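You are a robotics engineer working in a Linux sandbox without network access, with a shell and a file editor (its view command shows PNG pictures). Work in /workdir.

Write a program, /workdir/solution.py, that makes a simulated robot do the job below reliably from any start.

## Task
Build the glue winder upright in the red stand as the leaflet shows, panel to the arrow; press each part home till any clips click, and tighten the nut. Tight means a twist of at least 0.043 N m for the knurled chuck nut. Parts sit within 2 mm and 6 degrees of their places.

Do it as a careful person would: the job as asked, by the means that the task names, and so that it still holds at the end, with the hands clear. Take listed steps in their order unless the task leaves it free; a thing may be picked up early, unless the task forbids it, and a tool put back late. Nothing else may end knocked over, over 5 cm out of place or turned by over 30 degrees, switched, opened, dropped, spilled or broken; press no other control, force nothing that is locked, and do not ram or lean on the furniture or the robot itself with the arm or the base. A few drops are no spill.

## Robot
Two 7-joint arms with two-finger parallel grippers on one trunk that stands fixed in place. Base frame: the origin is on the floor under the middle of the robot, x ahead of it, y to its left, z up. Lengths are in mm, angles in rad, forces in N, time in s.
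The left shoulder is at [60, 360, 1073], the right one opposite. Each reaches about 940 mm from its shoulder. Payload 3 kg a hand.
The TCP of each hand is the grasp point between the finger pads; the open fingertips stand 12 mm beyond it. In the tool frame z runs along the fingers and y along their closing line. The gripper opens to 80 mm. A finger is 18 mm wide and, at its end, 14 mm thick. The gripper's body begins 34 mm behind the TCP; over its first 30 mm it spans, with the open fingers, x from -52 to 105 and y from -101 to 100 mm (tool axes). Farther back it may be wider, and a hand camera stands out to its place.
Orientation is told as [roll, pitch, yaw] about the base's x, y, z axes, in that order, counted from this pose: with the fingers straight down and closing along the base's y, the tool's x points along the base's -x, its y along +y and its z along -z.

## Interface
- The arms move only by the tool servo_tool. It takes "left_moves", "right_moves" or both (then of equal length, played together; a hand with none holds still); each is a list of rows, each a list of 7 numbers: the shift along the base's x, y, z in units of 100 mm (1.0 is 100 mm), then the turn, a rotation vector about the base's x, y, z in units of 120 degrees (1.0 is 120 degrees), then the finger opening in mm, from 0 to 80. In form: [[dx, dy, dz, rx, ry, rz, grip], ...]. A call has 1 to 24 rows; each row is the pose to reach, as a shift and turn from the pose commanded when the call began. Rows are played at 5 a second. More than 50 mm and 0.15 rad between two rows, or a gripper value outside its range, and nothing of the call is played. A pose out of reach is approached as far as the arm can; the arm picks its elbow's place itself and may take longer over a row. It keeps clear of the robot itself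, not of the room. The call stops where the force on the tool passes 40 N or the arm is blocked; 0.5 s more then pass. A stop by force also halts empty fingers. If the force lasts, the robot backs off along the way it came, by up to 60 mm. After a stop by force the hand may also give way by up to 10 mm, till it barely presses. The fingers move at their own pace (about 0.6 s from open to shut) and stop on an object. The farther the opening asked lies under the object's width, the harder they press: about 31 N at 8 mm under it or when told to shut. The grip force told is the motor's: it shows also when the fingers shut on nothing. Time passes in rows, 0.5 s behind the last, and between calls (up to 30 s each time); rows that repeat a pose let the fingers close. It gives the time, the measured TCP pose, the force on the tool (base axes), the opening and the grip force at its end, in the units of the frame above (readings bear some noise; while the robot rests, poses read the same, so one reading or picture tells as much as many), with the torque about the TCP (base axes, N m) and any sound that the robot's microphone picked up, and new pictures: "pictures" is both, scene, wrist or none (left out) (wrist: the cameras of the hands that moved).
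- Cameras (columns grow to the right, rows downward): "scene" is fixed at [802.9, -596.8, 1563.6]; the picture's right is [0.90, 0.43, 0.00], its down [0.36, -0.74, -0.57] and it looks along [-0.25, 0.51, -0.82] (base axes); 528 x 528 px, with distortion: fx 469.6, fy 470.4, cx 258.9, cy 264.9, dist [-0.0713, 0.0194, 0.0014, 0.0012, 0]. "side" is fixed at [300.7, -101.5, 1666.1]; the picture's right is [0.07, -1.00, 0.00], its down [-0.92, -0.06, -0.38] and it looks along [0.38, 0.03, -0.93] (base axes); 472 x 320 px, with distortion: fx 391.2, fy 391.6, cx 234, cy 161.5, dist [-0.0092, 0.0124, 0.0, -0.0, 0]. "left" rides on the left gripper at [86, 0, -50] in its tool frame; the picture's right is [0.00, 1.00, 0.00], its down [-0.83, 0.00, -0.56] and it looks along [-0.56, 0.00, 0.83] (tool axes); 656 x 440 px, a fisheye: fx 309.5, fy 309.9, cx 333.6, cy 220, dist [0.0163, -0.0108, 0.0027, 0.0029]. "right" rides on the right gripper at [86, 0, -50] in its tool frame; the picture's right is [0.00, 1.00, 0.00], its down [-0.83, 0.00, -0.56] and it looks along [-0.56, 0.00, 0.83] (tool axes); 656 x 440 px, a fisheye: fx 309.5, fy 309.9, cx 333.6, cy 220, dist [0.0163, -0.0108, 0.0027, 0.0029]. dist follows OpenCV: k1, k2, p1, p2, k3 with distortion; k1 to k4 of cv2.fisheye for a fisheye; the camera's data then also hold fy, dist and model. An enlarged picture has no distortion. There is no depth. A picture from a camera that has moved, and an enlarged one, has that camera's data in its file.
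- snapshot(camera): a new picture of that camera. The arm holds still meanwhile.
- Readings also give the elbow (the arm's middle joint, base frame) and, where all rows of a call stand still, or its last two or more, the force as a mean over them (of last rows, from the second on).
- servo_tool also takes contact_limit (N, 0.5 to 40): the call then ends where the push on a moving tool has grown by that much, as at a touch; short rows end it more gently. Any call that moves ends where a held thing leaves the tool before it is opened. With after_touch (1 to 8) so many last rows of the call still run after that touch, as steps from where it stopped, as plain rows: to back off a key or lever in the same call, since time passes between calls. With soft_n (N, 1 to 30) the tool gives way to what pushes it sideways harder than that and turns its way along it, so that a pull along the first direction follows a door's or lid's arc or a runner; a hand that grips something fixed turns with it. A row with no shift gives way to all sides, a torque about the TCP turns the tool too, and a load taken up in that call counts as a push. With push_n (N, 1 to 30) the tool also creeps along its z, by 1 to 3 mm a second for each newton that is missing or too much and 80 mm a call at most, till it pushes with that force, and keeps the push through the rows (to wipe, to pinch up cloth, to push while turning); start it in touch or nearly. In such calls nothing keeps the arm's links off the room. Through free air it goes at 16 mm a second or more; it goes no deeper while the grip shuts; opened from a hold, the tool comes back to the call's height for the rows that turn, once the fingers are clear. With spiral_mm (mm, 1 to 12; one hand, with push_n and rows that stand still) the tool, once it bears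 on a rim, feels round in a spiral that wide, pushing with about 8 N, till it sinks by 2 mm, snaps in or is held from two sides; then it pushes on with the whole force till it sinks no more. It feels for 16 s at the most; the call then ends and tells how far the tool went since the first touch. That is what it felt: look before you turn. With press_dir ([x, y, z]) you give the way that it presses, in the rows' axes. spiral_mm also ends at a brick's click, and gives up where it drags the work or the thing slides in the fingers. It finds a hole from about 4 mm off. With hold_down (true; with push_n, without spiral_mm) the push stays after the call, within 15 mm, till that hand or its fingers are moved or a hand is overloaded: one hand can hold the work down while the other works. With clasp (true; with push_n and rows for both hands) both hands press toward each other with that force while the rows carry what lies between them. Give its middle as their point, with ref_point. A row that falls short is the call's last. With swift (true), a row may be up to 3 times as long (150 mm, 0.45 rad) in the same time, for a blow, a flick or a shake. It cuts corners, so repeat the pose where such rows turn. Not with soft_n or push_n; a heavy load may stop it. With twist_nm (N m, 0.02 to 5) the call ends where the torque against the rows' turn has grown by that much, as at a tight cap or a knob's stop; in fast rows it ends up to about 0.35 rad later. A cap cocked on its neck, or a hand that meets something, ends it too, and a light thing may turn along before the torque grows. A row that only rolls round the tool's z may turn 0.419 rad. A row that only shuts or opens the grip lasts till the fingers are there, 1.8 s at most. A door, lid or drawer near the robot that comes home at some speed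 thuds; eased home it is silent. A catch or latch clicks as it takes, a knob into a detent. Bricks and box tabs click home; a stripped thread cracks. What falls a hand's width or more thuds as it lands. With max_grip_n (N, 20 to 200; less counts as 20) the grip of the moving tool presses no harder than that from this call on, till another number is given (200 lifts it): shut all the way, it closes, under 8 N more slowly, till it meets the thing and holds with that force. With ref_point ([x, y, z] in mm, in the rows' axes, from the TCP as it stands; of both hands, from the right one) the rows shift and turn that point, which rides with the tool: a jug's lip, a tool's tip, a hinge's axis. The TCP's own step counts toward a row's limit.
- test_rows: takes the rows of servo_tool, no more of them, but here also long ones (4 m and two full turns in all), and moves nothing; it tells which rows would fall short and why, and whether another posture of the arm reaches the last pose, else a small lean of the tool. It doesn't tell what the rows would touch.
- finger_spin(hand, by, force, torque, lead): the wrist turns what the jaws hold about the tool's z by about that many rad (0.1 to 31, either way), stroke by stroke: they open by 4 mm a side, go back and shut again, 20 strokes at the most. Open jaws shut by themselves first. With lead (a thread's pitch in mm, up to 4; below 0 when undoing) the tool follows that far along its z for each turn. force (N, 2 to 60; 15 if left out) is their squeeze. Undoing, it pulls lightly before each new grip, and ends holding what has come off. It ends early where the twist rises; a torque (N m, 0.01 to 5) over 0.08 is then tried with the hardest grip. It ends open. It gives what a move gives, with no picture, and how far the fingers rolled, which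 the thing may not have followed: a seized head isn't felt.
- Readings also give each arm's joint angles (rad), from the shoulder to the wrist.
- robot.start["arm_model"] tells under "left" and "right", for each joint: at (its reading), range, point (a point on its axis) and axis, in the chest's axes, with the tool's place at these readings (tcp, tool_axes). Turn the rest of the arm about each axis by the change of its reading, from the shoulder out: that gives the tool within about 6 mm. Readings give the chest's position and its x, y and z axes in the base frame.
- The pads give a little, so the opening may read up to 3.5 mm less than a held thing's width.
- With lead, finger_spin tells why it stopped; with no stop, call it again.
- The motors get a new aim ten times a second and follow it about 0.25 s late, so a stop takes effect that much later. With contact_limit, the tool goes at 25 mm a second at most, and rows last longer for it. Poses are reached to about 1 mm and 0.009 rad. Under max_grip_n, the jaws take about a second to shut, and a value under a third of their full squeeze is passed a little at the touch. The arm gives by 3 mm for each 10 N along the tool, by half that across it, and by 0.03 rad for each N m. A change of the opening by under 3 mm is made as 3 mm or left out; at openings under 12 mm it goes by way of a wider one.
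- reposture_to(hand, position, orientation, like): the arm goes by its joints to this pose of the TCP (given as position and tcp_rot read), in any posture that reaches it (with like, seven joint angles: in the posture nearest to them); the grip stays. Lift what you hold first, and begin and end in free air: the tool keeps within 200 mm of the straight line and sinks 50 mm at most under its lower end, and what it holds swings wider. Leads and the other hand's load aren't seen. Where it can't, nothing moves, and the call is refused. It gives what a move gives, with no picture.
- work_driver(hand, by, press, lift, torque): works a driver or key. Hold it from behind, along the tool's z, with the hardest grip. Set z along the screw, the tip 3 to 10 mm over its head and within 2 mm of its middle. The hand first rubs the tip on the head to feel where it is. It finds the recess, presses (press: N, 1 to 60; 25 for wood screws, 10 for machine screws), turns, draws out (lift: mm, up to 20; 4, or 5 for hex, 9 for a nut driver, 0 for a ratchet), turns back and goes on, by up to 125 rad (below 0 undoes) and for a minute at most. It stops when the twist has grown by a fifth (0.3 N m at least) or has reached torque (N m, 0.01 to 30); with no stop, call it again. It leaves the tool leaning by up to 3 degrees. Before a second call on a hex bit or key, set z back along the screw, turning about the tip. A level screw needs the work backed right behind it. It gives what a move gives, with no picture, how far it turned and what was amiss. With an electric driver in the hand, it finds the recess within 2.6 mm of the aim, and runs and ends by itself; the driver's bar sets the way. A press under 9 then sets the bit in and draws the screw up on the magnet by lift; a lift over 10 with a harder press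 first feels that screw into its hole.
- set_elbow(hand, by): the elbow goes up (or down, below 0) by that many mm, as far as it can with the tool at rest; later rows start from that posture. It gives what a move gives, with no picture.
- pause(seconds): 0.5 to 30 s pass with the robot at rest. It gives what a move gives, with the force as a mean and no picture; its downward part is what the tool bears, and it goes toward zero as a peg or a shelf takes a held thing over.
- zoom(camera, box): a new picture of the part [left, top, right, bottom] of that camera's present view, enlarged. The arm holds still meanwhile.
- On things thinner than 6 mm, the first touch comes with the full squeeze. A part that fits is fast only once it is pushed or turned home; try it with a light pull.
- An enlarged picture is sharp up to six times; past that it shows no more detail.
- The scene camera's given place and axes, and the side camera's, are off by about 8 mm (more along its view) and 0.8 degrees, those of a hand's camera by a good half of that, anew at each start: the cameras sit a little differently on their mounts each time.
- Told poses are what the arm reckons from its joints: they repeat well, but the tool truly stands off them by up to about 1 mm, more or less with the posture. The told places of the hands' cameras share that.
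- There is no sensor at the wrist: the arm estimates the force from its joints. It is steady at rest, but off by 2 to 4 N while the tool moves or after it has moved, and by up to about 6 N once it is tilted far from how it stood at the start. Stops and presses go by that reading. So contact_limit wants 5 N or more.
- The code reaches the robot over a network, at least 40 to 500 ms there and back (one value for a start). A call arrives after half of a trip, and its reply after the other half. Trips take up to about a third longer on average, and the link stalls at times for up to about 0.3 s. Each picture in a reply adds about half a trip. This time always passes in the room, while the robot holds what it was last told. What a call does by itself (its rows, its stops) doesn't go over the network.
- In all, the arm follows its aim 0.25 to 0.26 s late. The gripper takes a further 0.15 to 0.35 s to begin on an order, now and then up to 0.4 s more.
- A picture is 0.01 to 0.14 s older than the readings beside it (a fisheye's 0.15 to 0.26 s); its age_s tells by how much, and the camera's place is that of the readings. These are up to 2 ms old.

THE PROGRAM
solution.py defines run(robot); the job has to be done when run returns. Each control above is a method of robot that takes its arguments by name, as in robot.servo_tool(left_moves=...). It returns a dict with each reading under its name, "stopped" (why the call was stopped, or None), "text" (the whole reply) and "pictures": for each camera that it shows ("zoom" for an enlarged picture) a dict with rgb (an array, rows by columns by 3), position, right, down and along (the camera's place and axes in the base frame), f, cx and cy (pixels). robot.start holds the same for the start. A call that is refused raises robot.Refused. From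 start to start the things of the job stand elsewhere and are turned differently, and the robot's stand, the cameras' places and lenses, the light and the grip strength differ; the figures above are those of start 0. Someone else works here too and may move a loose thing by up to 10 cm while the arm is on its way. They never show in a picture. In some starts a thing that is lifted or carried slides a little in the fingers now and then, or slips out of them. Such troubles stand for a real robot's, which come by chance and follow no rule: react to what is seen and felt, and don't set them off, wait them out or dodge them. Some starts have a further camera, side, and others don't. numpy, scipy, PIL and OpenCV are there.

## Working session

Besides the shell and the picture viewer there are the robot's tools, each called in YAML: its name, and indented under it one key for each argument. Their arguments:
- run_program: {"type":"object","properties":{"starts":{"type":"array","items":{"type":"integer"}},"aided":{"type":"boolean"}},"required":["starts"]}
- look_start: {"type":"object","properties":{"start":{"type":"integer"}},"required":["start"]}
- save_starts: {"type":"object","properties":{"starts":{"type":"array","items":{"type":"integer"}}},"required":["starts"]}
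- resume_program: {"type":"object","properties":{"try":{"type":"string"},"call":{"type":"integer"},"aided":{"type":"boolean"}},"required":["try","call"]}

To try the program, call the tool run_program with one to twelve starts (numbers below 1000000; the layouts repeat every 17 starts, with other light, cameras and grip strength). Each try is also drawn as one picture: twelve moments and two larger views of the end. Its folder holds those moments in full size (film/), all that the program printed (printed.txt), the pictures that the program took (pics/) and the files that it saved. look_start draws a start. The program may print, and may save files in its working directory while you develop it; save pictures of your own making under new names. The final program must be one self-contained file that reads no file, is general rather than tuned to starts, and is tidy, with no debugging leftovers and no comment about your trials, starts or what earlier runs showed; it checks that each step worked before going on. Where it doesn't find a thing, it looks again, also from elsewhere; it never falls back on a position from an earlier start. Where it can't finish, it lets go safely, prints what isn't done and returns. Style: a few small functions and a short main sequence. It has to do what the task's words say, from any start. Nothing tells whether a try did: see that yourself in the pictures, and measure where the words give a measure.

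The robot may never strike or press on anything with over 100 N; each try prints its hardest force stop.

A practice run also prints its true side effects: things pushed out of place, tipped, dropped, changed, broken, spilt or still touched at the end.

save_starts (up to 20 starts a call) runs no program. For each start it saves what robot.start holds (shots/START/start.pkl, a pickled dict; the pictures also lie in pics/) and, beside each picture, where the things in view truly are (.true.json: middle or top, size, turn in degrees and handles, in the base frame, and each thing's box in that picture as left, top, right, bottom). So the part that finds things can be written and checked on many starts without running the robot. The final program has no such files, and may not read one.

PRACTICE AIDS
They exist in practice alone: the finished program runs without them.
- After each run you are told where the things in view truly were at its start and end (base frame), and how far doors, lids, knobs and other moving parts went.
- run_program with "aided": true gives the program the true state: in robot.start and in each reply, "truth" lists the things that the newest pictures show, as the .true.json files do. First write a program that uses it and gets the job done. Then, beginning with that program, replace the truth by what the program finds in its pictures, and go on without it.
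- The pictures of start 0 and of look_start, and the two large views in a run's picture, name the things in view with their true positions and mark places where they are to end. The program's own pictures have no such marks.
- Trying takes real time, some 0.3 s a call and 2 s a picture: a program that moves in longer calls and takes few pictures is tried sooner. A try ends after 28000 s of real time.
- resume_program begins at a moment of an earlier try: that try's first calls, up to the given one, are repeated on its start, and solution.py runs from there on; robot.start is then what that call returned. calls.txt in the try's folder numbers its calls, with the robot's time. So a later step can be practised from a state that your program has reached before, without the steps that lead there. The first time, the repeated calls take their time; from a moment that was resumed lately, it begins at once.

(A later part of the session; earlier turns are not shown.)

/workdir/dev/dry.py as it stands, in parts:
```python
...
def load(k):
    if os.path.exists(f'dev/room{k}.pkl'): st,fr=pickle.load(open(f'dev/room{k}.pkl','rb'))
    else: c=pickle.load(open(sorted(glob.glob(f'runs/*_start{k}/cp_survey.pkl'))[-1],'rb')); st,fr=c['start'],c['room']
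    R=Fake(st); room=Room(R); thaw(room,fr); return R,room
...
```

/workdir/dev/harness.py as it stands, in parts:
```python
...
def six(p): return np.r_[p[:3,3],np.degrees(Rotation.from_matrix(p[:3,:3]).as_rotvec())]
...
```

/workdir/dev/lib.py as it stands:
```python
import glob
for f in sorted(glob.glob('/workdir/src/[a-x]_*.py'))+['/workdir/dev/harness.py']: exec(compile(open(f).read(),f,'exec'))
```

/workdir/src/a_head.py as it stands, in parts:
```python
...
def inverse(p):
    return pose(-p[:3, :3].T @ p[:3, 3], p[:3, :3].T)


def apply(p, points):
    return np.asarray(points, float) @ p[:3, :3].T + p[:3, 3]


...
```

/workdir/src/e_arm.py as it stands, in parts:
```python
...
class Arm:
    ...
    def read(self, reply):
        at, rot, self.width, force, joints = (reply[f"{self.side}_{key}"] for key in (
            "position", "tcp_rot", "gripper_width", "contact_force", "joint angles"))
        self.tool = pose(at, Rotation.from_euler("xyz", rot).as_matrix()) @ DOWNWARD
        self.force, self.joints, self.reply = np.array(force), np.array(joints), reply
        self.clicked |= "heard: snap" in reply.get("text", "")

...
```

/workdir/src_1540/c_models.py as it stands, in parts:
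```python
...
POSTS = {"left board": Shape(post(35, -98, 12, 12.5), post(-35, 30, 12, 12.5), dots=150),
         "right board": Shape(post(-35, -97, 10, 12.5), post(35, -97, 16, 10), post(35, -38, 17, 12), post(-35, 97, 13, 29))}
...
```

```bash
cd /workdir; sed -n 1,140p runs/038_start39/log.txt | cut -c1-230
```

```text
missing []
TRUTH 
checkpoint survey call 66 t None cpu 41 MB 489
TRUTH 
checkpoint clear_round_stand call 66 t None cpu 43 MB 489
tail piece left 180/0 last []
 measure tail piece True moved [-0.07 -0.75  0.45] 0.4 [488.15 324.41 740.59  -0.    -0.   111.92] low 0.20 vs truth [ 1.15 -0.59  0.14] yaw -68.0 tilt 0.0
tail piece left 180/0 last []
    home_in [ 0.15 -0.41  1.76] [ 3.3  0.2 -0.8] None
    home_in [ 0.15 -0.51  0.66] [3.1 0.  0.1] None
    home_in [ 0.35  0.09 -0.64] [2.1 1.  1.1] None
    home_in [-0.05  0.19  0.06] [3.  0.8 1.1] None
  width 21.2 of 22.4 33.5
 sight 81 moved [ 0.09  0.06  0.78  0.22  1.25 -0.06] build [ 0.14 -1.47  0.53] in stand [ -0.68   0.79  27.8   -2.05   0.32 179.91] last [0. 0. 0. 0. 0. 0.] 0.43
 sight 84 moved [-0.1   0.   -0.22  0.19 -0.35  0.17] build [-0.03  0.05 -0.27] in stand [   0.03    0.28   21.97   -0.66   -0.17 -179.92] last [0. 0. 0. 0. 0. 0.] 0.45
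  peck stand [ -0.14   0.    17.98  -0.06   0.36 179.97] h -1.27 [-0.3  1.6  5.1]
  peck stand [  -0.76    0.15   16.02   -0.21   -0.25 -179.86] h -3.23 [1.7 1.7 0.4]
   press from 1.92
   press gone [-0.1 -0.4 -1. ] lag [-0.08  0.15  1.22] [-0.6  0.   2.2] 21.2 0.3
   press gone [ 0.  -0.4 -1.1] lag [-0.05 -0.13  3.44] [-3.9  0.5  6.3] 21.2 0.5
   press gone [ 0.1 -0.3 -1.3] lag [ 0.86 -0.48  4.44] [-2.7  0.2  9.8] 21.2 0.3
 sight 95 moved [ 0.8  -0.19 -0.37  0.36 -3.74  0.15] build [ 0.39 -0.12 -0.18] in stand [  -1.7    -0.28   14.64   -6.08   -0.82 -179.61] last [0. 0. 0. 0. 0. 0.] 0.55
SEATED tail piece [  -1.7    -0.28    0.54   -6.08   -0.82 -179.61] 0.55 
TRUTH tail [-2.   0.1 20.7]/0
checkpoint tail piece call 95 t None cpu 47 MB 489
contact board left 180/0 last []
 measure contact board True moved [ 0.19  0.17 -0.01] 0.9 [467.95 113.75 752.89  -0.     0.   135.01] low 7.50 vs truth [-0.05 -1.25  0.49] yaw -45.0 tilt 0.0
contact board left 180/0 last []
    home_in [ 0.25 -0.05  2.16] [ 1.3 -0.1 -0.1] None
    home_in [ 0.15 -0.05 -0.24] [2.  0.3 1. ] None
  width 18.2 of 19.2 19.8
 sight 108 moved [-0.03  0.06  0.49  3.76  0.09  0.26] build [ 0.14 -0.41 -0.04] in stand [  -0.      0.09   36.23   -5.86   -6.8  -179.08] last [-1.67 -0.29 14.63 -0.56  3.81  0.32] 0.25
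 sight 110 moved [ 0.   -0.02  0.   -0.02 -0.03  0.11] build [ 0.03  0.01 -0.02] in stand [  -0.02    0.09   36.25   -5.9    -6.76 -178.97] last [-1.67 -0.3  14.63 -0.53  3.76  0.36] 0.22
 sight 113 moved [ 0.19 -0.11  0.15  0.02 -0.15  0.19] build [-0.33  0.52  0.19] in stand [  -0.43    0.03   31.14   -6.14   -0.8  -179.26] last [-1.67 -0.29 14.64 -0.48  3.75  0.45] 0.21
 sight 115 moved [ 0.07  0.09  0.04  0.03 -0.02 -0.21] build [-0.05 -0.02  0.03] in stand [  -0.48   -0.02   31.16   -6.17   -0.87 -179.46] last [-1.7  -0.28 14.64 -0.42  3.73  0.48] 0.20
    home_in [ 0.64 -0.01  1.6 ] [ 2.3 -0.7  0.7] None
    home_in [ 0.24 -0.01 -0.  ] [ 1.4 -2.  -0.4] None
 sight 121 moved [-0.15  0.29 -0.22  0.27 -0.31 -0.56] build [-0.02 -0.03 -0.33] in stand [ -1.08  -0.48  21.82   6.34   1.1  179.81] last [-1.59 -0.27 14.67 -0.41  3.91  0.36] 0.34
SEATED contact board [  0.01  -0.26   0.06   0.21   0.43 179.55] 0.34 
TRUTH tail [-1.8  0.2 20.8]/0 cont [-1.6  0.2 22.8]/0
checkpoint contact board call 121 t None cpu 54 MB 489
cell sleeve left 270/-45 last []
 measure cell sleeve True moved [-0.56 -0.48 -0.42] 0.2 [509.45 -68.77 749.24  32.16 108.53 108.53] low -0.54 vs truth [-0.16 -1.25 -0.76] yaw 147.0 tilt 90.0
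cell sleeve left 270/-45 last []
    home_in [0.19 0.25 2.45] [ 1.3 -0.2 -0.2] None
    home_in [ 0.39  0.45 -0.15] [ 2.3 -2.4 -0.7] None
  width 24.7 of 25.0 33.8
 sight 134 moved [-0.11 -0.04  1.07  1.53  0.36  0.2 ] build [ 0.59 -0.7  -0.21] in stand [   0.31    0.11   49.     -5.77   -3.44 -179.32] last [-1.13 -0.48 21.83 -0.74  4.02 -0.04] 0.48
 sight 137 moved [-0.2  -1.07  0.35 -2.22  0.26  0.18] build [ 0.27  0.98 -0.11] in stand [   0.39   -0.32   31.31   -5.37    2.83 -179.29] last [-1.13 -0.47 21.84 -0.73  4.   -0.04] 0.45
  peck tail piece [ -0.16   0.47  10.69  -0.27  -0.46 179.91] h -2.41 [0.5 1.2 1.9]
   press from 1.19
   press gone [ 0.  -0.2 -0.3] lag [ 0.24 -0.44  2.77] [-0.6  0.8  5.4] 24.7 0.5
   press gone [-0.1 -0.3 -0.5] lag [ 0.69 -1.    5.07] [-0.3 -0.1 10.5] 24.7 0.5
   press gone [-0.1 -0.4 -0.5] lag [ 1.12 -1.5   7.57] [-0.7  0.5 15.5] 24.7 0.6
   # 142 servo_tool heard: snap
   press gone [-0.2 -0.4 -1.7] lag [ 1.51 -2.06  8.87] [ 0.  -1.2 22.2] 24.7 0.8
   press gone [-0.3 -0.3 -1.7] lag [ 1.55 -2.18 10.39] [-0.3 -1.  24.2] 24.7 0.8
   press gone [-0.3 -0.4 -1.8] lag [ 1.61 -2.44 11.49] [-1.1 -0.3 29.5] 24.7 0.9
 sight 149 moved [ 0.09  0.87  0.36  0.27 -0.02 -0.24] build [-0.29  1.16 -0.31] in stand [   0.12   -1.53   24.62   -5.55   -0.86 -179.9 ] last [-1.13 -0.47 21.84 -0.73  4.   -0.04] 0.49
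SEATED cell sleeve [  1.05  -1.31   0.62  -0.39  -0.09 179.72] 0.49 CLICKED
TRUTH tail [-1.1 -1.2 21.4]/0 cont [-1.  -1.2 23.4]/0 cell [ 0.5 -1.  45.4]/0
checkpoint cell sleeve call 149 t None cpu 59 MB 489
cell left 330/0 last []
 measure cell True moved [-1.2  -0.24  0.85] 4.9 [703.95 195.81 739.57   0.     0.    13.75] low -0.83 vs truth [ 0.95 -1.19 -0.53] yaw -123.0 tilt 0.0
cell left 330/0 last []
    home_in [0.65 0.19 2.48] [ 2.7  0.4 -0.1] None
    home_in [-0.45  0.39 -0.92] [ 2.  -1.   0.2] None
    home_in [0.55 0.29 0.08] [ 2.9 -0.7  0.4] None
  width 14.6 of 16.4 34.3
 sight 164 moved [ 0.49 -0.46 -0.14 -0.46 -0.24  0.84] build [-0.01 -0.51 -1.09] in stand [ 3.27 -0.26 74.09  0.98  3.22 60.83] last [-0.03 -1.28 24.7  -0.58  3.89  0.35] 0.53
 sight 167 moved [-0.33  0.27  0.33  0.11 -0.16 -1.95] build [-0.8  -0.22  0.98] in stand [ 2.7  -0.36 53.83  1.82  3.69 58.84] last [-0.01 -1.08 24.52 -0.63  3.99  0.41] 0.53
  peck cell sleeve [-0.36  0.34 24.03 -0.12 -0.28 58.47] h -3.07 [ 2.9 -0.2 -0.7]
   press from 4.04
   press gone [ 0.5  0.1 -1.3] lag [0.77 0.1  0.34] [-0.6 -0.6  0.3] 14.6 0.2
   press gone [-0.1  0.4 -3.1] lag [0.52 0.47 0.02] [0.  0.3 1.2] 14.6 0.1
   press gone [-0.1  0.2 -3.7] lag [0.45 0.55 0.62] [-0.1  0.8  2.1] 14.6 0.0
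   press gone [ 0.2  0.1 -3.9] lag [0.68 0.59 1.62] [-0.1  1.4  2.5] 14.6 0.0
   press gone [ 0.4 -0.1 -4.1] lag [1.02 0.46 2.62] [-1.3  2.2  4.7] 14.6 0.0
 sight 179 moved [ 0.04  0.27  0.47  0.22 -0.63  0.17] build [-0.13  0.16  0.52] in stand [ 0.27 -1.02 25.09  1.94  3.7  59.01] last [ 0.06 -0.94 24.35 -0.8   4.02  0.54] 0.50
SEATED cell [ 0.16 -0.09 -0.05  0.61 -0.37 58.52] 0.50 
TRUTH cont [-0.7 -0.1 23. ]/0 cell [ 0.8  0.  45. ]/0 cell [ 0.5  0.  42. ]/0
checkpoint cell call 179 t None cpu 65 MB 489
control board left 180/0 last []
 measure control board True moved [-1.11 -0.43  1.09] 0.7 [509.51 254.01 752.78  -0.    -0.   134.95] low 7.39 vs truth [ 0.51 -0.99  0.16] yaw -45.0 tilt 0.0
control board left 180/0 last []
    home_in [0.59 0.49 2.07] [ 2.1 -1.4  0.6] None
    home_in [ 0.19 -0.41 -0.33] [ 3.  -1.6  0. ] None
  width 18.4 of 19.4 19.3
 sight 192 moved [-0.96  0.08 -0.16  5.49  0.35 -0.12] build [ 0.63 -0.64 -1.02] in stand [   4.41   -0.01   77.34   -5.45   -9.54 -179.28] last [ 0.24 -0.94 25.18 -0.02  4.05 -0.06] 0.60
 sight 195 moved [ 0.59  0.03  0.44 -0.02 -0.28  0.31] build [-0.26  0.37  0.2 ] in stand [   2.87    0.6    69.38   -6.54   -1.93 -178.9 ] last [ 0.19 -0.9  25.18 -0.    4.08 -0.07] 0.58
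  peck cell sleeve [   0.03   -0.7    38.64   -0.65    0.49 -179.7 ] h -3.16 [ 1.5  0.  -0.6]
   press from 4.09
   press gone [-0.1 -0.3 -1.1] lag [ 0.53 -0.42  0.35] [-0.1  0.   0.5] 18.4 0.4
   press gone [ 0.2  0.9 -2.6] lag [0.76 0.57 0.25] [-0.6 -0.2  0.4] 18.4 0.4
   press gone [ 0.3  0.1 -4. ] lag [1.   0.4  0.29] [-0.6 -0.2  2.1] 18.4 0.3
   press gone [ 0.4  0.1 -4.1] lag [1.31 0.47 1.39] [-1.1  0.1  4.9] 18.4 0.3
 sight 205 moved [-0.24 -0.1   0.01 -0.37  0.21 -0.33] build [ 0.21 -0.09  0.18] in stand [   2.56   -0.56   58.72   -6.05   -0.48 -179.28] last [ 0.15 -0.95 25.14  0.07  4.06 -0.07] 0.66
SEATED control board [   0.21   -0.29   -0.04   -0.5     0.94 -179.86] 0.66 
TRUTH cell [ 0.1 -0.1 45.6]/0 cell [-0.1 -0.1 42.7]/0 cont [ 1.1 -0.  60.6]/0
checkpoint control board call 205 t None cpu 68 MB 489
motor mount left 0/0 last []
 measure motor mount True moved [-0.49 -0.49  0.62] 0.5 [536.18  75.79 739.76  -0.     0.    34.  ] low -0.63 vs truth [ 0.18 -1.21 -0.29] yaw -146.0 tilt 0.0
motor mount left 0/0 last []
    home_in [0.62 0.41 1.79] [ 2.4 -0.1  1.8] None
    home_in [-0.68  0.41 -0.01] [ 1.8 -2.1  1.3] None
  width 18.5 of 19.2 33.9
 sight 218 moved [-0.5  -0.07 -0.25 -0.33  0.19 -0.17] build [-0.03 -0.06 -0.07] in stand [ 2.94  0.54 73.7  -1.26  3.86  0.62] last [ 2.61 -0.63 58.72 -0.37  3.94  0.78] 0.52
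 sight 221 moved [ 0.17  0.03 -0.13  0.2  -0.09  0.07] build [ 0.   -0.   -0.08] in stand [ 3.58 -0.3  69.1  -0.78  3.27  0.16] last [ 2.64 -0.6  58.75 -0.33  4.02  0.74] 0.50
  peck cell sleeve [-0.55  0.27 39.43  0.23  0.08  0.12] h -2.37 [ 2.  -0.5  1.3]
   press from 1.48
   press gone [ 0.4 -0.2 -0.3] lag [0.88 0.29 2.82] [-0.3  0.2  4.6] 18.5 0.2
   press gone [ 0.5 -0.4 -0.6] lag [ 1.76 -0.28  5.02] [-0.3  0.5  8.6] 18.5 0.3
   press gone [ 0.5 -0.1 -0.7] lag [ 2.62 -0.53  7.42] [ 0.3 -0.4 11.5] 18.5 0.5
   # 226 servo_tool heard: snap
   press gone [ 0.2 -0.1 -1.8] lag [ 3.08 -0.74  8.82] [ 0.7 -0.6 15.9] 18.5 0.5
   press gone [ 0.2 -0.4 -1.9] lag [ 3.56 -1.22 11.16] [ 0.4  0.9 19.5] 18.5 0.6
   press gone [ 0.  -0.2 -1.9] lag [ 3.66 -1.53 12.36] [ 0.9 -0.3 20.4] 18.5 0.7
   press gone [ 0.1 -0.3 -1.9] lag [ 3.85 -1.82 13.56] [ 0.   0.  24.2] 18.5 0.7
 sight 234 moved [ 0.37 -0.27  0.31 -0.15 -0.01 -0.15] build [ 0.23 -0.28  0.12] in stand [ 2.62 -0.13 62.34 -0.81  3.6   0.47] last [ 2.62 -0.51 58.75 -0.34  3.99  0.62] 0.57
SEATED motor mount [-0.04 -0.01  0.14 -0.05 -0.08  0.05] 0.57 CLICKED
TRUTH cell [ 0.3  0.7 42.7]/0 cont [ 1.5  0.8 60.6]/0 moto [ 2.1  0.8 69.6]/0
checkpoint motor mount call 234 t None cpu 72 MB 489
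motor left 0/0 last []
 measure motor True moved [-1.13 -0.16  1.18] 0.7 [533.62 163.46 744.85   0.    -0.    17.86] low -0.55 vs truth [ 0.62 -0.54  0.28] yaw -162.0 tilt 0.0
motor left 0/0 last []
    home_in [0.98 0.04 1.7 ] [ 1.2 -1.4 -1.3] None
    home_in [-0.62  0.24  0.5 ] [ 3.6 -0.4 -0.7] None
    home_in [-0.22 -0.26 -0.2 ] [ 2.5 -0.5  0.6] None
  width 11.1 of 12.1 34.1
 sight 248 moved [-0.19  0.02  0.04  0.02 -0.09  0.09] build [-0.27  0.18 -0.21] in stand [ 3.77  0.77 84.22 -0.62  3.47  0.69] last [ 2.61 -0.03 62.29 -0.78  3.55  0.41] 0.58
 sight 251 moved [-0.01  0.02  0.01  0.05 -0.01  0.06] build [ 0.08  0.06 -0.25] in stand [ 3.62  0.25 78.98 -0.7   3.4   0.36] last [ 2.63  0.04 62.27 -0.85  3.44  0.41] 0.57
  peck motor mount [ 0.12 -0.13 10.94 -0.01  0.42 -0.04] h -2.96 [ 0.8 -1.7  0.4]
   press from 3.64
   press gone [ 0.1  0.1 -2. ] lag [0.03 0.71 0.04] [-0.6  0.  -1.4] 11.1 0.1
   press gone [ 0.4 -0.1 -3.4] lag [0.4  0.58 1.14] [-1.4  0.6  2.8] 11.1 0.1
   press gone [ 0.3 -0.1 -3.6] lag [1.03 0.32 2.22] [-1.1  1.   5.9] 11.1 0.2
   press gone [ 0.3 -0.2 -3.7] lag [ 1.62 -0.1   3.32] [-1.3  1.2  7.7] 11.1 0.3
 sight 262 moved [-0.26  0.1   0.32  0.85  0.8   0.44] build [-0.45 -0.01  0.62] in stand [ 3.07  0.52 67.39 -0.25  3.92  0.66] last [ 2.65  0.02 62.25 -0.88  3.42  0.38] 0.58
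SEATED motor [0.12 0.41 0.07 0.63 0.5  0.3 ] 0.58 
TRUTH cont [ 2.1  1.1 60.4]/0 moto [ 2.   0.4 69.4]/0 moto [ 3.3  1.2 79.4]/0
```

```bash
cd /workdir; cat runs/038_start39/printed.txt | cut -c1-300; ls runs/038_start39 | head -100; grep TRUTH runs/038_start39/log.txt
```

```text
The glue winder is built and its nut is tight.
calls.txt
cp_bearing.pkl
cp_cell.pkl
cp_cell_sleeve.pkl
cp_chuck_body.pkl
cp_clear_round_stand.pkl
cp_collet.pkl
cp_contact_board.pkl
cp_control_board.pkl
cp_gearbox.pkl
cp_housing.pkl
cp_motor.pkl
cp_motor_mount.pkl
cp_nose_piece.pkl
cp_nut.pkl
cp_rod.pkl
cp_stand_rod.pkl
cp_survey.pkl
cp_tail_piece.pkl
cp_tighten.pkl
cp_withdraw.pkl
d071_m.jpg
d071_m.pkl
d081_s.jpg
d081_s.pkl
d084_s.jpg
d084_s.pkl
d095_s.jpg
d095_s.pkl
d100_m.jpg
d100_m.pkl
d108_s.jpg
d108_s.pkl
d110_s.jpg
d110_s.pkl
d113_s.jpg
d113_s.pkl
d115_s.jpg
d115_s.pkl
d121_s.jpg
d121_s.pkl
d126_m.jpg
d126_m.pkl
d134_s.jpg
d134_s.pkl
d137_s.jpg
d137_s.pkl
d149_s.jpg
d149_s.pkl
d154_m.jpg
d154_m.pkl
d164_s.jpg
d164_s.pkl
d167_s.jpg
d167_s.pkl
d179_s.jpg
d179_s.pkl
d184_m.jpg
d184_m.pkl
d192_s.jpg
d192_s.pkl
d195_s.jpg
d195_s.pkl
d205_s.jpg
d205_s.pkl
d210_m.jpg
d210_m.pkl
d218_s.jpg
d218_s.pkl
d221_s.jpg
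d221_s.pkl
d234_s.jpg
d234_s.pkl
d239_m.jpg
d239_m.pkl
d248_s.jpg
d248_s.pkl
d251_s.jpg
d251_s.pkl
d262_s.jpg
d262_s.pkl
d267_m.jpg
d267_m.pkl
d275_s.jpg
d275_s.pkl
d278_s.jpg
d278_s.pkl
d289_s.jpg
d289_s.pkl
d294_m.jpg
d294_m.pkl
d303_s.jpg
d303_s.pkl
d306_s.jpg
d306_s.pkl
d317_s.jpg
d317_s.pkl
d322_m.jpg
d322_m.pkl
d333_s.jpg
TRUTH 
TRUTH 
TRUTH tail [-2.   0.1 20.7]/0
TRUTH tail [-1.8  0.2 20.8]/0 cont [-1.6  0.2 22.8]/0
TRUTH tail [-1.1 -1.2 21.4]/0 cont [-1.  -1.2 23.4]/0 cell [ 0.5 -1.  45.4]/0
TRUTH cont [-0.7 -0.1 23. ]/0 cell [ 0.8  0.  45. ]/0 cell [ 0.5  0.  42. ]/0
TRUTH cell [ 0.1 -0.1 45.6]/0 cell [-0.1 -0.1 42.7]/0 cont [ 1.1 -0.  60.6]/0
TRUTH cell [ 0.3  0.7 42.7]/0 cont [ 1.5  0.8 60.6]/0 moto [ 2.1  0.8 69.6]/0
TRUTH cont [ 2.1  1.1 60.4]/0 moto [ 2.   0.4 69.4]/0 moto [ 3.3  1.2 79.4]/0
TRUTH moto [ 1.6 -0.1 69.3]/0 moto [ 3.   0.7 79.2]/0 gear [  4.1   0.1 105.2]/0
TRUTH moto [ 2.8  0.6 79.6]/0 gear [  3.9   0.1 105.5]/0 bear [  4.5   0.8 104.5]/0
TRUTH gear [  5.9  -0.  104.6]/0 bear [  5.9  -0.  103.6]/0 hous [ 3.4 -0.3 66.7]/0
TRUTH bear [  4.6   0.  105.3]/0 hous [ 2.8  0.5 68.4]/0 nose [  5.9   0.8 114.3]/0
TRUTH hous [ 3.3  0.6 68.5]/0 nose [  6.4   0.9 114.4]/0 chuc [  6.7   0.3 129.4]/0
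TRUTH nose [  7.   -0.1 114.1]/0 chuc [  8.    0.  129.1]/0 coll [  8.4   0.1 136.1]/0
TRUTH chuc [  8.6   0.5 128.4]/0 coll [  8.4  -0.2 135.5]/3 rod [  7.6   0.8 176.6]/5
TRUTH coll [  8.9  -0.5 135.2]/2 rod [ 10.3   2.6 176.2]/4 nut [  9.3  -0.5 140.2]/0
TRUTH coll [  7.2   1.5 135.2]/3 rod [ 10.6  -1.8 175.1]/5 nut [  7.3   1.5 137.2]/0
TRUTH coll [  8.6   1.  135.2]/0 rod [ 12.    0.6 176.1]/1 nut [  8.    0.3 137.3]/0
TRUTH coll [  8.6   1.  135.2]/0 rod [ 12.    0.6 176.1]/1 nut [  8.    0.3 137.3]/0
```

```bash
cd /workdir; cat > /tmp/s.py <<'E'
exec(open('/workdir/dev/lib.py').read())
import glob
for f in sorted(glob.glob('runs/03[0-9]_*/cp_survey.pkl')):
    c=pickle.load(open(f,'rb')); t=c['room']['things']
    print(f,six(t['stand']),'tilt %.2f'%np.degrees(np.arccos(t['stand'][2,2])), 'table %.1f'%c['room']['table'],[ '%.1f'%t[n][2,3] for n in POSTS])
E
timeout 100 python3 /tmp/s.py; for s in 41 42 46 48; do echo == $s; grep -E "TROUBLE|SEATED|checkpoint|stopped|rod stands|Trouble|missing|WRONG|spanner|last \[|stopover" runs/038_start$s/log.txt | grep -v "^ sight" | cut -c1-170 | tail -42; done
```

```text
runs/038_start39/cp_survey.pkl [630.9  112.16 740.4   -1.16  -3.79 -45.27] tilt 3.86 table 740.4 ['730.5', '750.5']
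runs/038_start40/cp_survey.pkl [664.06  78.3  739.82  -0.02   0.21 -44.98] tilt 0.21 table 739.8 ['739.4', '738.9']
runs/038_start41/cp_survey.pkl [700.37 -27.93 740.32   0.03   0.17 -44.95] tilt 0.17 table 740.3 ['739.9', '739.3']
runs/038_start42/cp_survey.pkl [594.33 -63.29 740.42   0.07   0.18 -44.97] tilt 0.18 table 740.4 ['739.9', '739.5']
runs/038_start46/cp_survey.pkl [674.97 -14.86 740.63  -0.22   0.12 -89.93] tilt 0.23 table 740.6 ['739.9', '740.5']
runs/038_start48/cp_survey.pkl [ 575.15 -315.01  740.63    0.03    0.12  -89.96] tilt 0.11 table 740.6 ['740.5', '740.3']
== 41
missing []
checkpoint survey call 62 t None cpu 40 MB 480
cell sleeve right 90/60L-8S0 stopover [481.46  78.01 740.32   0.     0.     0.  ] []
cell sleeve right 90/60L-8S0 stopover [481.46  78.01 740.32   0.     0.     0.  ] []
checkpoint clear_round_stand call 80 t 182.2 cpu 44 MB 480
tail piece left 0/0 last []
TROUBLE Traceback (most recent call last):
    raise Trouble(f"there is no way to bring the {self.part.name} to its place")
<run_path>.Trouble: there is no way to bring the tail piece to its place
TROUBLE Traceback (most recent call last):
    raise Trouble(f"there is no way to bring the {self.part.name} to its place")
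<run_path>.Trouble: there is no way to bring the tail piece to its place
TROUBLE Traceback (most recent call last):
    raise Trouble(f"there is no way to bring the {self.part.name} to its place")
<run_path>.Trouble: there is no way to bring the tail piece to its place
TROUBLE Traceback (most recent call last):
    raise Trouble(f"there is no way to bring the {self.part.name} to its place")
<run_path>.Trouble: there is no way to bring the tail piece to its place
TROUBLE Traceback (most recent call last):
    raise Trouble(f"there is no way to bring the {self.part.name} to its place")
<run_path>.Trouble: there is no way to bring the tail piece to its place
checkpoint withdraw call 110 t 230.3 cpu 51 MB 480
== 42
motor mount left 180/0 last []
motor mount left 180/0 last []
SEATED motor mount [ -0.23  -0.14   0.19   1.6    0.91 179.98] 0.65 CLICKED
checkpoint motor mount call 288 t None cpu 82 MB 508
motor left 180/0 last []
motor left 180/0 last []
SEATED motor [ -0.06  -0.24   0.05  -0.71  -0.59 179.77] 0.59 
checkpoint motor call 315 t None cpu 87 MB 508
gearbox right 180/30 last []
gearbox right 180/30 last []
SEATED gearbox [  -0.24   -0.09    0.08    3.03   -1.33 -179.76] 0.50 
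checkpoint gearbox call 341 t None cpu 93 MB 508
bearing right 0/0 last []
bearing right 0/0 last []
SEATED bearing [-0.37 -0.12 -0.21  1.5   0.45 90.96] 0.55 
checkpoint bearing call 372 t None cpu 98 MB 508
housing right 270/-90 stopover [387.24 -18.12 758.77  29.58 110.4  110.4 ] []
housing right 270/-90 stopover [387.24 -18.12 758.77  29.58 110.4  110.4 ] []
housing left 90/60 last []
housing left 90/60 last []
SEATED housing [-0.59 -0.02 -0.02 -0.37 -0.02 -0.08] 0.69 CLICKED
checkpoint housing call 432 t None cpu 109 MB 508
nose piece right 180/0 last []
nose piece right 180/0 last []
SEATED nose piece [  -0.04   -0.      0.85    0.35   -0.36 -179.83] 0.56 CLICKED
checkpoint nose piece call 469 t None cpu 114 MB 508
TROUBLE Traceback (most recent call last):
    raise Trouble(f"there is no way to bring the {self.part.name} to its place")
<run_path>.Trouble: there is no way to bring the chuck body to its place
TROUBLE Traceback (most recent call last):
    raise Trouble(f"there is no way to bring the {self.part.name} to its place")
<run_path>.Trouble: there is no way to bring the chuck body to its place
TROUBLE Traceback (most recent call last):
    raise Trouble(f"there is no way to bring the {self.part.name} to its place")
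<run_path>.Trouble: there is no way to bring the chuck body to its place
TROUBLE Traceback (most recent call last):
    raise Trouble(f"there is no way to bring the {self.part.name} to its place")
<run_path>.Trouble: there is no way to bring the chuck body to its place
TROUBLE Traceback (most recent call last):
    raise Trouble(f"there is no way to bring the {self.part.name} to its place")
<run_path>.Trouble: there is no way to bring the chuck body to its place
checkpoint withdraw call 495 t 1017.3 cpu 151 MB 508
== 46
housing right 270/-60L-16S0 stopover [504.46 -54.61 740.63   0.     0.    60.  ] []
TROUBLE Traceback (most recent call last):
    raise Trouble(f"the fingers didn't get the {name}")
<run_path>.Trouble: the fingers didn't get the housing
housing right 270/-60L-16S0 stopover [504.46 -54.61 740.63   0.     0.    60.  ] []
housing right 270/-60L-16S0 stopover [504.46 -54.61 740.63   0.     0.    60.  ] []
housing right 180/0 last []
housing right 180/0 last []
SEATED housing [ 0.01 -0.    0.24  0.04  0.    0.13] 0.56 CLICKED
checkpoint housing call 431 t None cpu 171 MB 479
nose piece right 0/0 last []
nose piece right 0/0 last []
SEATED nose piece [   0.06   -0.      0.84   -0.1    -0.07 -179.64] 0.54 CLICKED
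checkpoint nose piece call 466 t None cpu 176 MB 479
chuck body right end stopover [562.49 199.51 751.94  80.93 -46.72 -46.72] []
chuck body right 270/105 stopover [563.66 195.17 751.93 -69.28 -69.28  69.28] []
chuck body right 270/105 stopover [563.66 195.17 751.93 -69.28 -69.28  69.28] []
chuck body right 270/60 last []
chuck body right 270/60 last []
SEATED chuck body [  0.24   0.24  -0.16   0.11  -0.21 118.11] 0.57 CLICKED
checkpoint chuck body call 552 t None cpu 188 MB 479
collet left 0/-15 last []
collet left 0/-15 last []
SEATED collet [ 0.19 -0.67  0.14 -1.97  1.58 60.7 ] 0.38 
checkpoint collet call 587 t None cpu 193 MB 479
rod right 0/0 last []
TROUBLE Traceback (most recent call last):
    raise Trouble(f"there is no way to bring the {self.part.name} to its place")
<run_path>.Trouble: there is no way to bring the rod to its place
TROUBLE Traceback (most recent call last):
    raise Trouble(f"there is no way to bring the {self.part.name} to its place")
<run_path>.Trouble: there is no way to bring the rod to its place
TROUBLE Traceback (most recent call last):
    raise Trouble(f"there is no way to bring the {self.part.name} to its place")
<run_path>.Trouble: there is no way to bring the rod to its place
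TROUBLE Traceback (most recent call last):
    raise Trouble(f"there is no way to bring the {self.part.name} to its place")
<run_path>.Trouble: there is no way to bring the rod to its place
TROUBLE Traceback (most recent call last):
    raise Trouble(f"there is no way to bring the {self.part.name} to its place")
<run_path>.Trouble: there is no way to bring the rod to its place
checkpoint withdraw call 619 t 1184.1 cpu 206 MB 479
== 48
control board right 0/0 last []
SEATED control board [-0.13  0.4  -0.03  0.44 -0.21 -0.08] 0.61 
checkpoint control board call 300 t None cpu 98 MB 565
motor mount right 270/-15 last []
motor mount right 270/-15 last []
SEATED motor mount [  -0.15   -0.24    0.13   -0.51   -0.21 -179.45] 0.59 CLICKED
checkpoint motor mount call 331 t None cpu 102 MB 565
motor right 180/0 last []
motor right 180/0 last []
SEATED motor [ -0.23  -0.32  -0.05  -0.45  -0.21 179.52] 0.54 
checkpoint motor call 361 t None cpu 107 MB 565
gearbox right 0/30 last []
gearbox right 0/30 last []
   # 368 servo_tool stopped in row 15 (right hand): the force on the tool changed by as much as was asked; the commanded pose now lies on the row's line, as far along as 
TROUBLE Traceback (most recent call last):
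    raise Trouble(f"something is in the way of the {arm.side} hand")
<run_path>.Trouble: something is in the way of the right hand
gearbox right 0/30 last []
gearbox right 0/30 last []
   # 377 servo_tool stopped in row 15 (right hand): the force on the tool changed by as much as was asked; the commanded pose now lies on the row's line, as far along as 
TROUBLE Traceback (most recent call last):
    raise Trouble(f"something is in the way of the {arm.side} hand")
<run_path>.Trouble: something is in the way of the right hand
gearbox right 0/30 last []
gearbox right 0/30 last []
   # 386 servo_tool stopped in row 15 (right hand): the force on the tool changed by as much as was asked; the commanded pose now lies on the row's line, as far along as 
TROUBLE Traceback (most recent call last):
    raise Trouble(f"something is in the way of the {arm.side} hand")
<run_path>.Trouble: something is in the way of the right hand
gearbox right 0/30 last []
gearbox right 0/30 last []
   # 395 servo_tool stopped in row 15 (right hand): the force on the tool changed by as much as was asked; the commanded pose now lies on the row's line, as far along as 
TROUBLE Traceback (most recent call last):
    raise Trouble(f"something is in the way of the {arm.side} hand")
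<run_path>.Trouble: something is in the way of the right hand
gearbox right 0/30 last []
gearbox right 0/30 last []
   # 404 servo_tool stopped in row 16 (right hand): the force on the tool changed by as much as was asked; the commanded pose now lies on the row's line, as far along as 
TROUBLE Traceback (most recent call last):
    raise Trouble(f"something is in the way of the {arm.side} hand")
<run_path>.Trouble: something is in the way of the right hand
checkpoint withdraw call 409 t 778.7 cpu 114 MB 565
```

```bash
cd /workdir; grep -vE '^\s+(File|return|raise|\^|move =|step)' runs/038_start41/log.txt | cut -c1-220 | head -40; echo; grep -A14 "checkpoint motor call" runs/038_start48/log.txt | cut -c1-250; echo; grep -A8 "checkpoint collet" runs/038_start46/log.txt | cut -c1-250
```

```text
missing []
TRUTH 
checkpoint survey call 62 t None cpu 40 MB 480
cell sleeve right 90/60L-8S0 stopover [481.46  78.01 740.32   0.     0.     0.  ] []
 measure cell sleeve True moved [-0.04 -0.4   1.21] 0.7 [634.84 -37.83 750.09  83.49  15.87  20.36] low 0.29 vs truth [0.07 0.06 0.12] yaw 24.0 tilt 85.0
cell sleeve right 90/60L-8S0 stopover [481.46  78.01 740.32   0.     0.     0.  ] []
    home_in [-0.33 -0.3   1.14] [-1.5  1.   0.6] None
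    home_in [-0.33 -0.5   0.34] [-1.2  0.5  1. ] None
  width 24.5 of 25.0 44.2
    home_in [-0.26 -0.9   1.75] [0.7 1.2 1.6] None
    home_in [0.14 0.2  1.25] [0.1 0.4 4.1] None
    home_in [0.14 0.2  1.15] [0.5 0.6 6.6] None
    home_in [0.14 0.5  1.05] [0.1 0.  8.2] None
    home_in [-0.26  0.7   0.75] [1.4 1.5 8.3] None
    home_in [-0.06  0.8   0.65] [-1.8  3.3 12.1] None
TRUTH 
checkpoint clear_round_stand call 80 t 182.2 cpu 44 MB 480
tail piece left 0/0 last []
 measure tail piece False moved [-1.32  2.21 -0.52] 179.9 [ 576.49  211.76  752.97 -144.16 -107.78    0.  ] low -0.45 vs truth [-48.51 -16.24  -0.58] yaw -106.0 tilt 0.0
TROUBLE Traceback (most recent call last):
<run_path>.Trouble: there is no way to bring the tail piece to its place

TROUBLE Traceback (most recent call last):
<run_path>.Trouble: there is no way to bring the tail piece to its place

TROUBLE Traceback (most recent call last):
<run_path>.Trouble: there is no way to bring the tail piece to its place

TROUBLE Traceback (most recent call last):
<run_path>.Trouble: there is no way to bring the tail piece to its place

TROUBLE Traceback (most recent call last):
<run_path>.Trouble: there is no way to bring the tail piece to its place

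TRUTH 
checkpoint withdraw call 110 t 230.3 cpu 51 MB 480

checkpoint motor call 361 t None cpu 107 MB 565
gearbox right 0/30 last []
 measure gearbox True moved [-1.1  -0.27  1.75] 0.8 [ 602.19 -265.52  739.63    0.      0.     62.5 ] low -1.01 vs truth [ 0.19 -0.52  0.33] yaw -117.0 tilt 0.0
gearbox right 0/30 last []
   # 368 servo_tool stopped in row 15 (right hand): the force on the tool changed by as much as was asked; the commanded pose now lies on the row's line, as far along as the tool got
    home_in [ 0.28 -0.07  5.4 ] [-1.5  1.2  0.4] TOUCH
TROUBLE Traceback (most recent call last):
  File "solution.py", line 1863, in persist
    return step(room, *arguments)
  File "solution.py", line 1889, in build_in
    move = fetch(room, part)
  File "solution.py", line 1491, in fetch
    move = take(room, part)
  File "solution.py", line 1457, in take
    grip(room, move)

checkpoint collet call 587 t None cpu 193 MB 479
rod right 0/0 last []
 measure rod False moved [ 0.48 -0.94  0.43] 1.3 [ 753.82 -143.09  743.92    0.      0.     -0.77] low -1.71 vs truth [-0.18 -0.1  -0.98] yaw -94.0 tilt 1.0
TROUBLE Traceback (most recent call last):
  File "solution.py", line 1863, in persist
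    return step(room, *arguments)
  File "solution.py", line 1889, in build_in
    move = fetch(room, part)
  File "solution.py", line 1491, in fetch
```

View /workdir/runs/038_start41/d085_m.jpg

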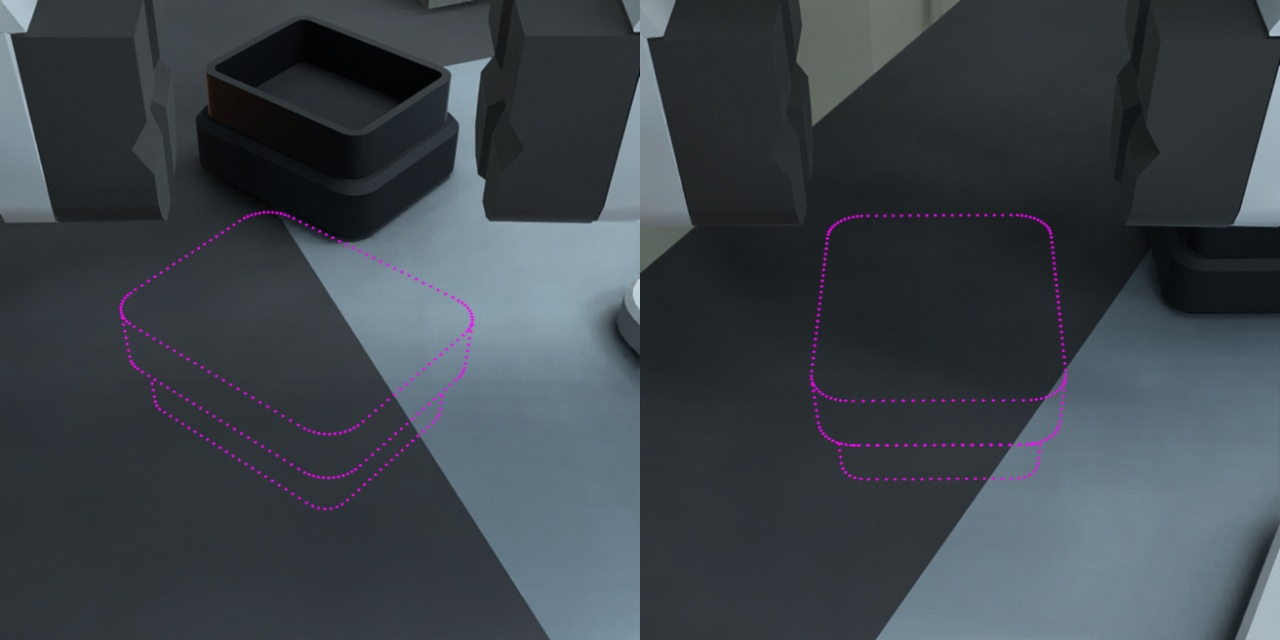

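```bash
cd /workdir; cat > /tmp/s.py <<'E'
exec(open('/workdir/dev/lib.py').read())
for s,n in ((41,'tail piece'),(42,'chuck body'),(46,'rod'),(48,'gearbox')):
    c=pickle.load(open(f'runs/038_start{s}/cp_withdraw.pkl','rb')); t=c['room']['things']
    print(s,n,six(t[n]),'axis',t[n][:3,2],c['room']['misses'], 'in stand',apply(inverse(t['stand']),t[n][:3,3]))
    c=pickle.load(open(f'runs/038_start{s}/cp_survey.pkl','rb')); t=c['room']['things']
    if n in t: print('   was',six(t[n]),t[n][:3,2])
E
timeout 100 python3 /tmp/s.py; grep -n "chuck" runs/038_start42/log.txt | head -20| cut -c1-250; sed -n 80,112p runs/038_start41/calls.txt | cut -c1-150; ls runs/038_start46 | tail -30 | tr '\n' ' '
```

```text
41 tail piece [624.11 228.64 749.62 139.62 107.18   9.26] axis [ 0.12  0.01 -0.99] {'tail piece': [array([576.49, 211.76, 746.42])]} in stand [-235.26  127.69    8.69]
   was [577.82 209.56 740.39   0.04  -0.17  73.47] [-0. -0.  1.]
42 chuck body [ 490.59 -148.31  756.85 -179.72    0.44    0.42] axis [-0.  0. -1.] {'chuck body': [array([ 452.8 , -177.32,  791.17])]} in stand [ -13.84 -133.64   16.72]
   was [351.33 -85.39 746.05  52.62 -98.62 -91.45] [-0.82  0.57 -0.09]
46 rod [ 894.19 -118.69  744.55   13.24 -120.17 -121.5 ] axis [-0.21  0.98  0.01] {'rod': [array([ 753.82, -143.1 ,  791.02])]} in stand [104.34 218.28   5.85]
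   was [ 752.59 -141.45  743.5     0.85    0.91   -0.51] [ 0.02 -0.01  1.  ]
48 gearbox [ 602.46 -265.39  738.99    0.      0.     62.03] axis [0. 0. 1.] {} in stand [-50.14  27.48  -1.31]
   was [ 603.43 -265.19  737.88   -0.04   -0.44   63.18] [-0.01 -0.    1.  ]
57:cell sleeve left 90/60 last ['chuck body']
58:chuck body right 90/90 stopover [ 595.86 -296.66  746.72   69.28  -69.28  -69.28] []
59: measure chuck body True moved [0.4  0.09 0.32] 178.8 [351.85 -85.17 745.57 -82.11 -43.68  43.67] low -1.14 vs truth [ 1.1   0.05 -0.43] yaw -140.0 tilt 94.0
60:chuck body right 270/90 stopover [ 595.86 -296.65  746.71  -69.28  -69.28   69.28] []
310:<run_path>.Trouble: there is no way to bring the chuck body to its place
323:<run_path>.Trouble: there is no way to bring the chuck body to its place
336:<run_path>.Trouble: there is no way to bring the chuck body to its place
349:<run_path>.Trouble: there is no way to bring the chuck body to its place
362:<run_path>.Trouble: there is no way to bring the chuck body to its place
80 182.2 s servo_tool
81 187.4 s servo_tool
82 191.7 s servo_tool
83 191.7 s zoom
84 195.3 s servo_tool
85 195.4 s zoom
86 200.7 s servo_tool
87 200.7 s zoom
88 203.3 s servo_tool
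89 203.4 s zoom
90 208.7 s servo_tool
91 209.4 s servo_tool
92 210.8 s servo_tool
93 211.5 s servo_tool
94 212.9 s servo_tool
95 213.7 s servo_tool
96 214.8 s servo_tool
97 215.6 s servo_tool
98 217.0 s servo_tool
99 217.7 s servo_tool
100 218.9 s servo_tool
101 219.7 s servo_tool
102 221.1 s servo_tool
103 221.8 s servo_tool
104 223.0 s servo_tool
105 223.7 s servo_tool
106 225.1 s servo_tool
107 225.8 s servo_tool
108 227.2 s servo_tool
109 228.0 s servo_tool
110 230.3 s servo_tool
d466_s.pkl d499_m.jpg d499_m.pkl d505_m.jpg d505_m.pkl d523_m.jpg d523_m.pkl d533_s.jpg d533_s.pkl d536_s.jpg d536_s.pkl d552_s.jpg d552_s.pkl d557_m.jpg d557_m.pkl d570_s.jpg d570_s.pkl d573_s.jpg d573_s.pkl d587_s.jpg d587_s.pkl d592_m.jpg d592_m.pkl film film.png log.txt pics printed.txt solution.py tiles.pkl 
```

```bash
cd /workdir; sed -n 57,100p runs/038_start42/log.txt | cut -c1-220; ls runs/038_start48 | grep -E "d3[6-9]" | tr '\n' ' '; ls runs/038_start48/film; python3 -c "
import cv2,numpy as np
a=cv2.imread('runs/038_start46/d592_m.jpg'); b=cv2.imread([f for f in sorted(__import__('glob').glob('runs/038_start48/d36*_m.jpg'))][0]); cv2.imwrite('/tmp/a.jpg',np.vstack([a,b]))"
```

```text
cell sleeve left 90/60 last ['chuck body']
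chuck body right 90/90 stopover [ 595.86 -296.66  746.72   69.28  -69.28  -69.28] []
 measure chuck body True moved [0.4  0.09 0.32] 178.8 [351.85 -85.17 745.57 -82.11 -43.68  43.67] low -1.14 vs truth [ 1.1   0.05 -0.43] yaw -140.0 tilt 94.0
chuck body right 270/90 stopover [ 595.86 -296.65  746.71  -69.28  -69.28   69.28] []
    home_in [ 0.23 -0.54  2.23] [0.1 0.1 0.5] None
    home_in [-0.07 -0.14 -0.07] [0.6 0.4 1. ] None
  width 11.5 of 12.7 38.1
   # 163 servo_tool stopped in row 5 (right hand): the held thing left the tool; the commanded pose is now the measured one
TROUBLE Traceback (most recent call last):
  File "solution.py", line 1863, in persist
    return step(room, *arguments)
  File "solution.py", line 1889, in build_in
    move = fetch(room, part)
  File "solution.py", line 1491, in fetch
    move = take(room, part)
  File "solution.py", line 1453, in take
    put_aside(room, PARTS[move.blockers[0]], np.r_[apply(move.tool, HAND_CORNERS), room.things[part.name].dots], depth + 1)
    ~~~~~~~~~^^^^^^^^^^^^^^^^^^^^^^^^^^^^^^^^^^^^^^^^^^^^^^^^^^^^^^^^^^^^^^^^^^^^^^^^^^^^^^^^^^^^^^^^^^^^^^^^^^^^^^^^^^^^^^
  File "solution.py", line 1470, in put_aside
    put_down(room, move.arm, move.goal)
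    ~~~~~~~~^^^^^^^^^^^^^^^^^^^^^^^^^^^
  File "solution.py", line 1439, in put_down
    room.move(arm, over(room, arm, tool, arm.width, 12), rest=1)
    ~~~~~~~~~^^^^^^^^^^^^^^^^^^^^^^^^^^^^^^^^^^^^^^^^^^^^^^^^^^^
  File "solution.py", line 1001, in move
    if self.try_move(arm, goal, grip, rest):
       ~~~~~~~~~~~~~^^^^^^^^^^^^^^^^^^^^^^^
  File "solution.py", line 982, in try_move
    raise Trouble(f"the {arm.side} arm was {arm.reply['stopped']}")
<run_path>.Trouble: the right arm was stopped in row 5 (right hand): the held thing left the tool; the commanded pose is now the measured one

cell sleeve left 90/60 last []
 measure cell sleeve True moved [ 0.01 -0.03  0.05] 0.0 [425.    27.11 754.28  87.74 -23.58 -23.58] low -0.51 vs truth [ 0.52  1.02 -0.72] yaw -30.0 tilt 90.0
cell sleeve left 90/60 last []
    home_in [-0.02 -0.35  2.05] [ 1.2 -0.1 -2.3] None
    home_in [ 0.08  0.15 -0.25] [ 0.6 -0.8 -0.9] None
  width 24.6 of 25.0 37.8
 sight 184 moved [-0.2   0.28 -0.22 -0.39 -0.33  0.38] build [0.38 0.46 0.05] in stand [   0.52   -0.07   44.65   -0.23   -0.03 -179.12] last [-0.21  0.43 21.36  0.22  0.24  0.28] 0.41
 sight 187 moved [ 0.12 -0.06 -0.07 -0.01  0.45 -0.4 ] build [ 0.06 -0.02  0.01] in stand [ -0.31  -0.52  30.42  -0.25  -0.8  179.87] last [-0.14  0.42 21.38  0.2   0.23  0.28] 0.53
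  peck tail piece [  0.31   0.23  10.52  -0.38  -0.07 179.68] h -2.58 [3.  0.2 2.3]
   press from 1.02
   press gone [ 0.2 -0.3 -0.3] lag [ 0.49 -0.66  2.62] [-0.3  0.   5.3] 24.6 0.4
   press gone [ 0.1 -0.1 -0.5] lag [ 0.96 -0.98  4.92] [ 0.5 -1.8  8.7] 24.6 0.5
   press gone [-0.2  0.2 -0.4] lag [ 1.05 -0.79  7.52] [ 0.9 -2.3 17. ] 24.6 0.5
d361_s.jpg d361_s.pkl d367_m.jpg d367_m.pkl d376_m.jpg d376_m.pkl d385_m.jpg d385_m.pkl d394_m.jpg d394_m.pkl 00_0s.png
01_26s.png
02_56s.png
03_93s.png
04_120s.png
05_149s.png
06_220s.png
07_308s.png
08_386s.png
09_510s.png
10_632s.png
11_779s.png
```

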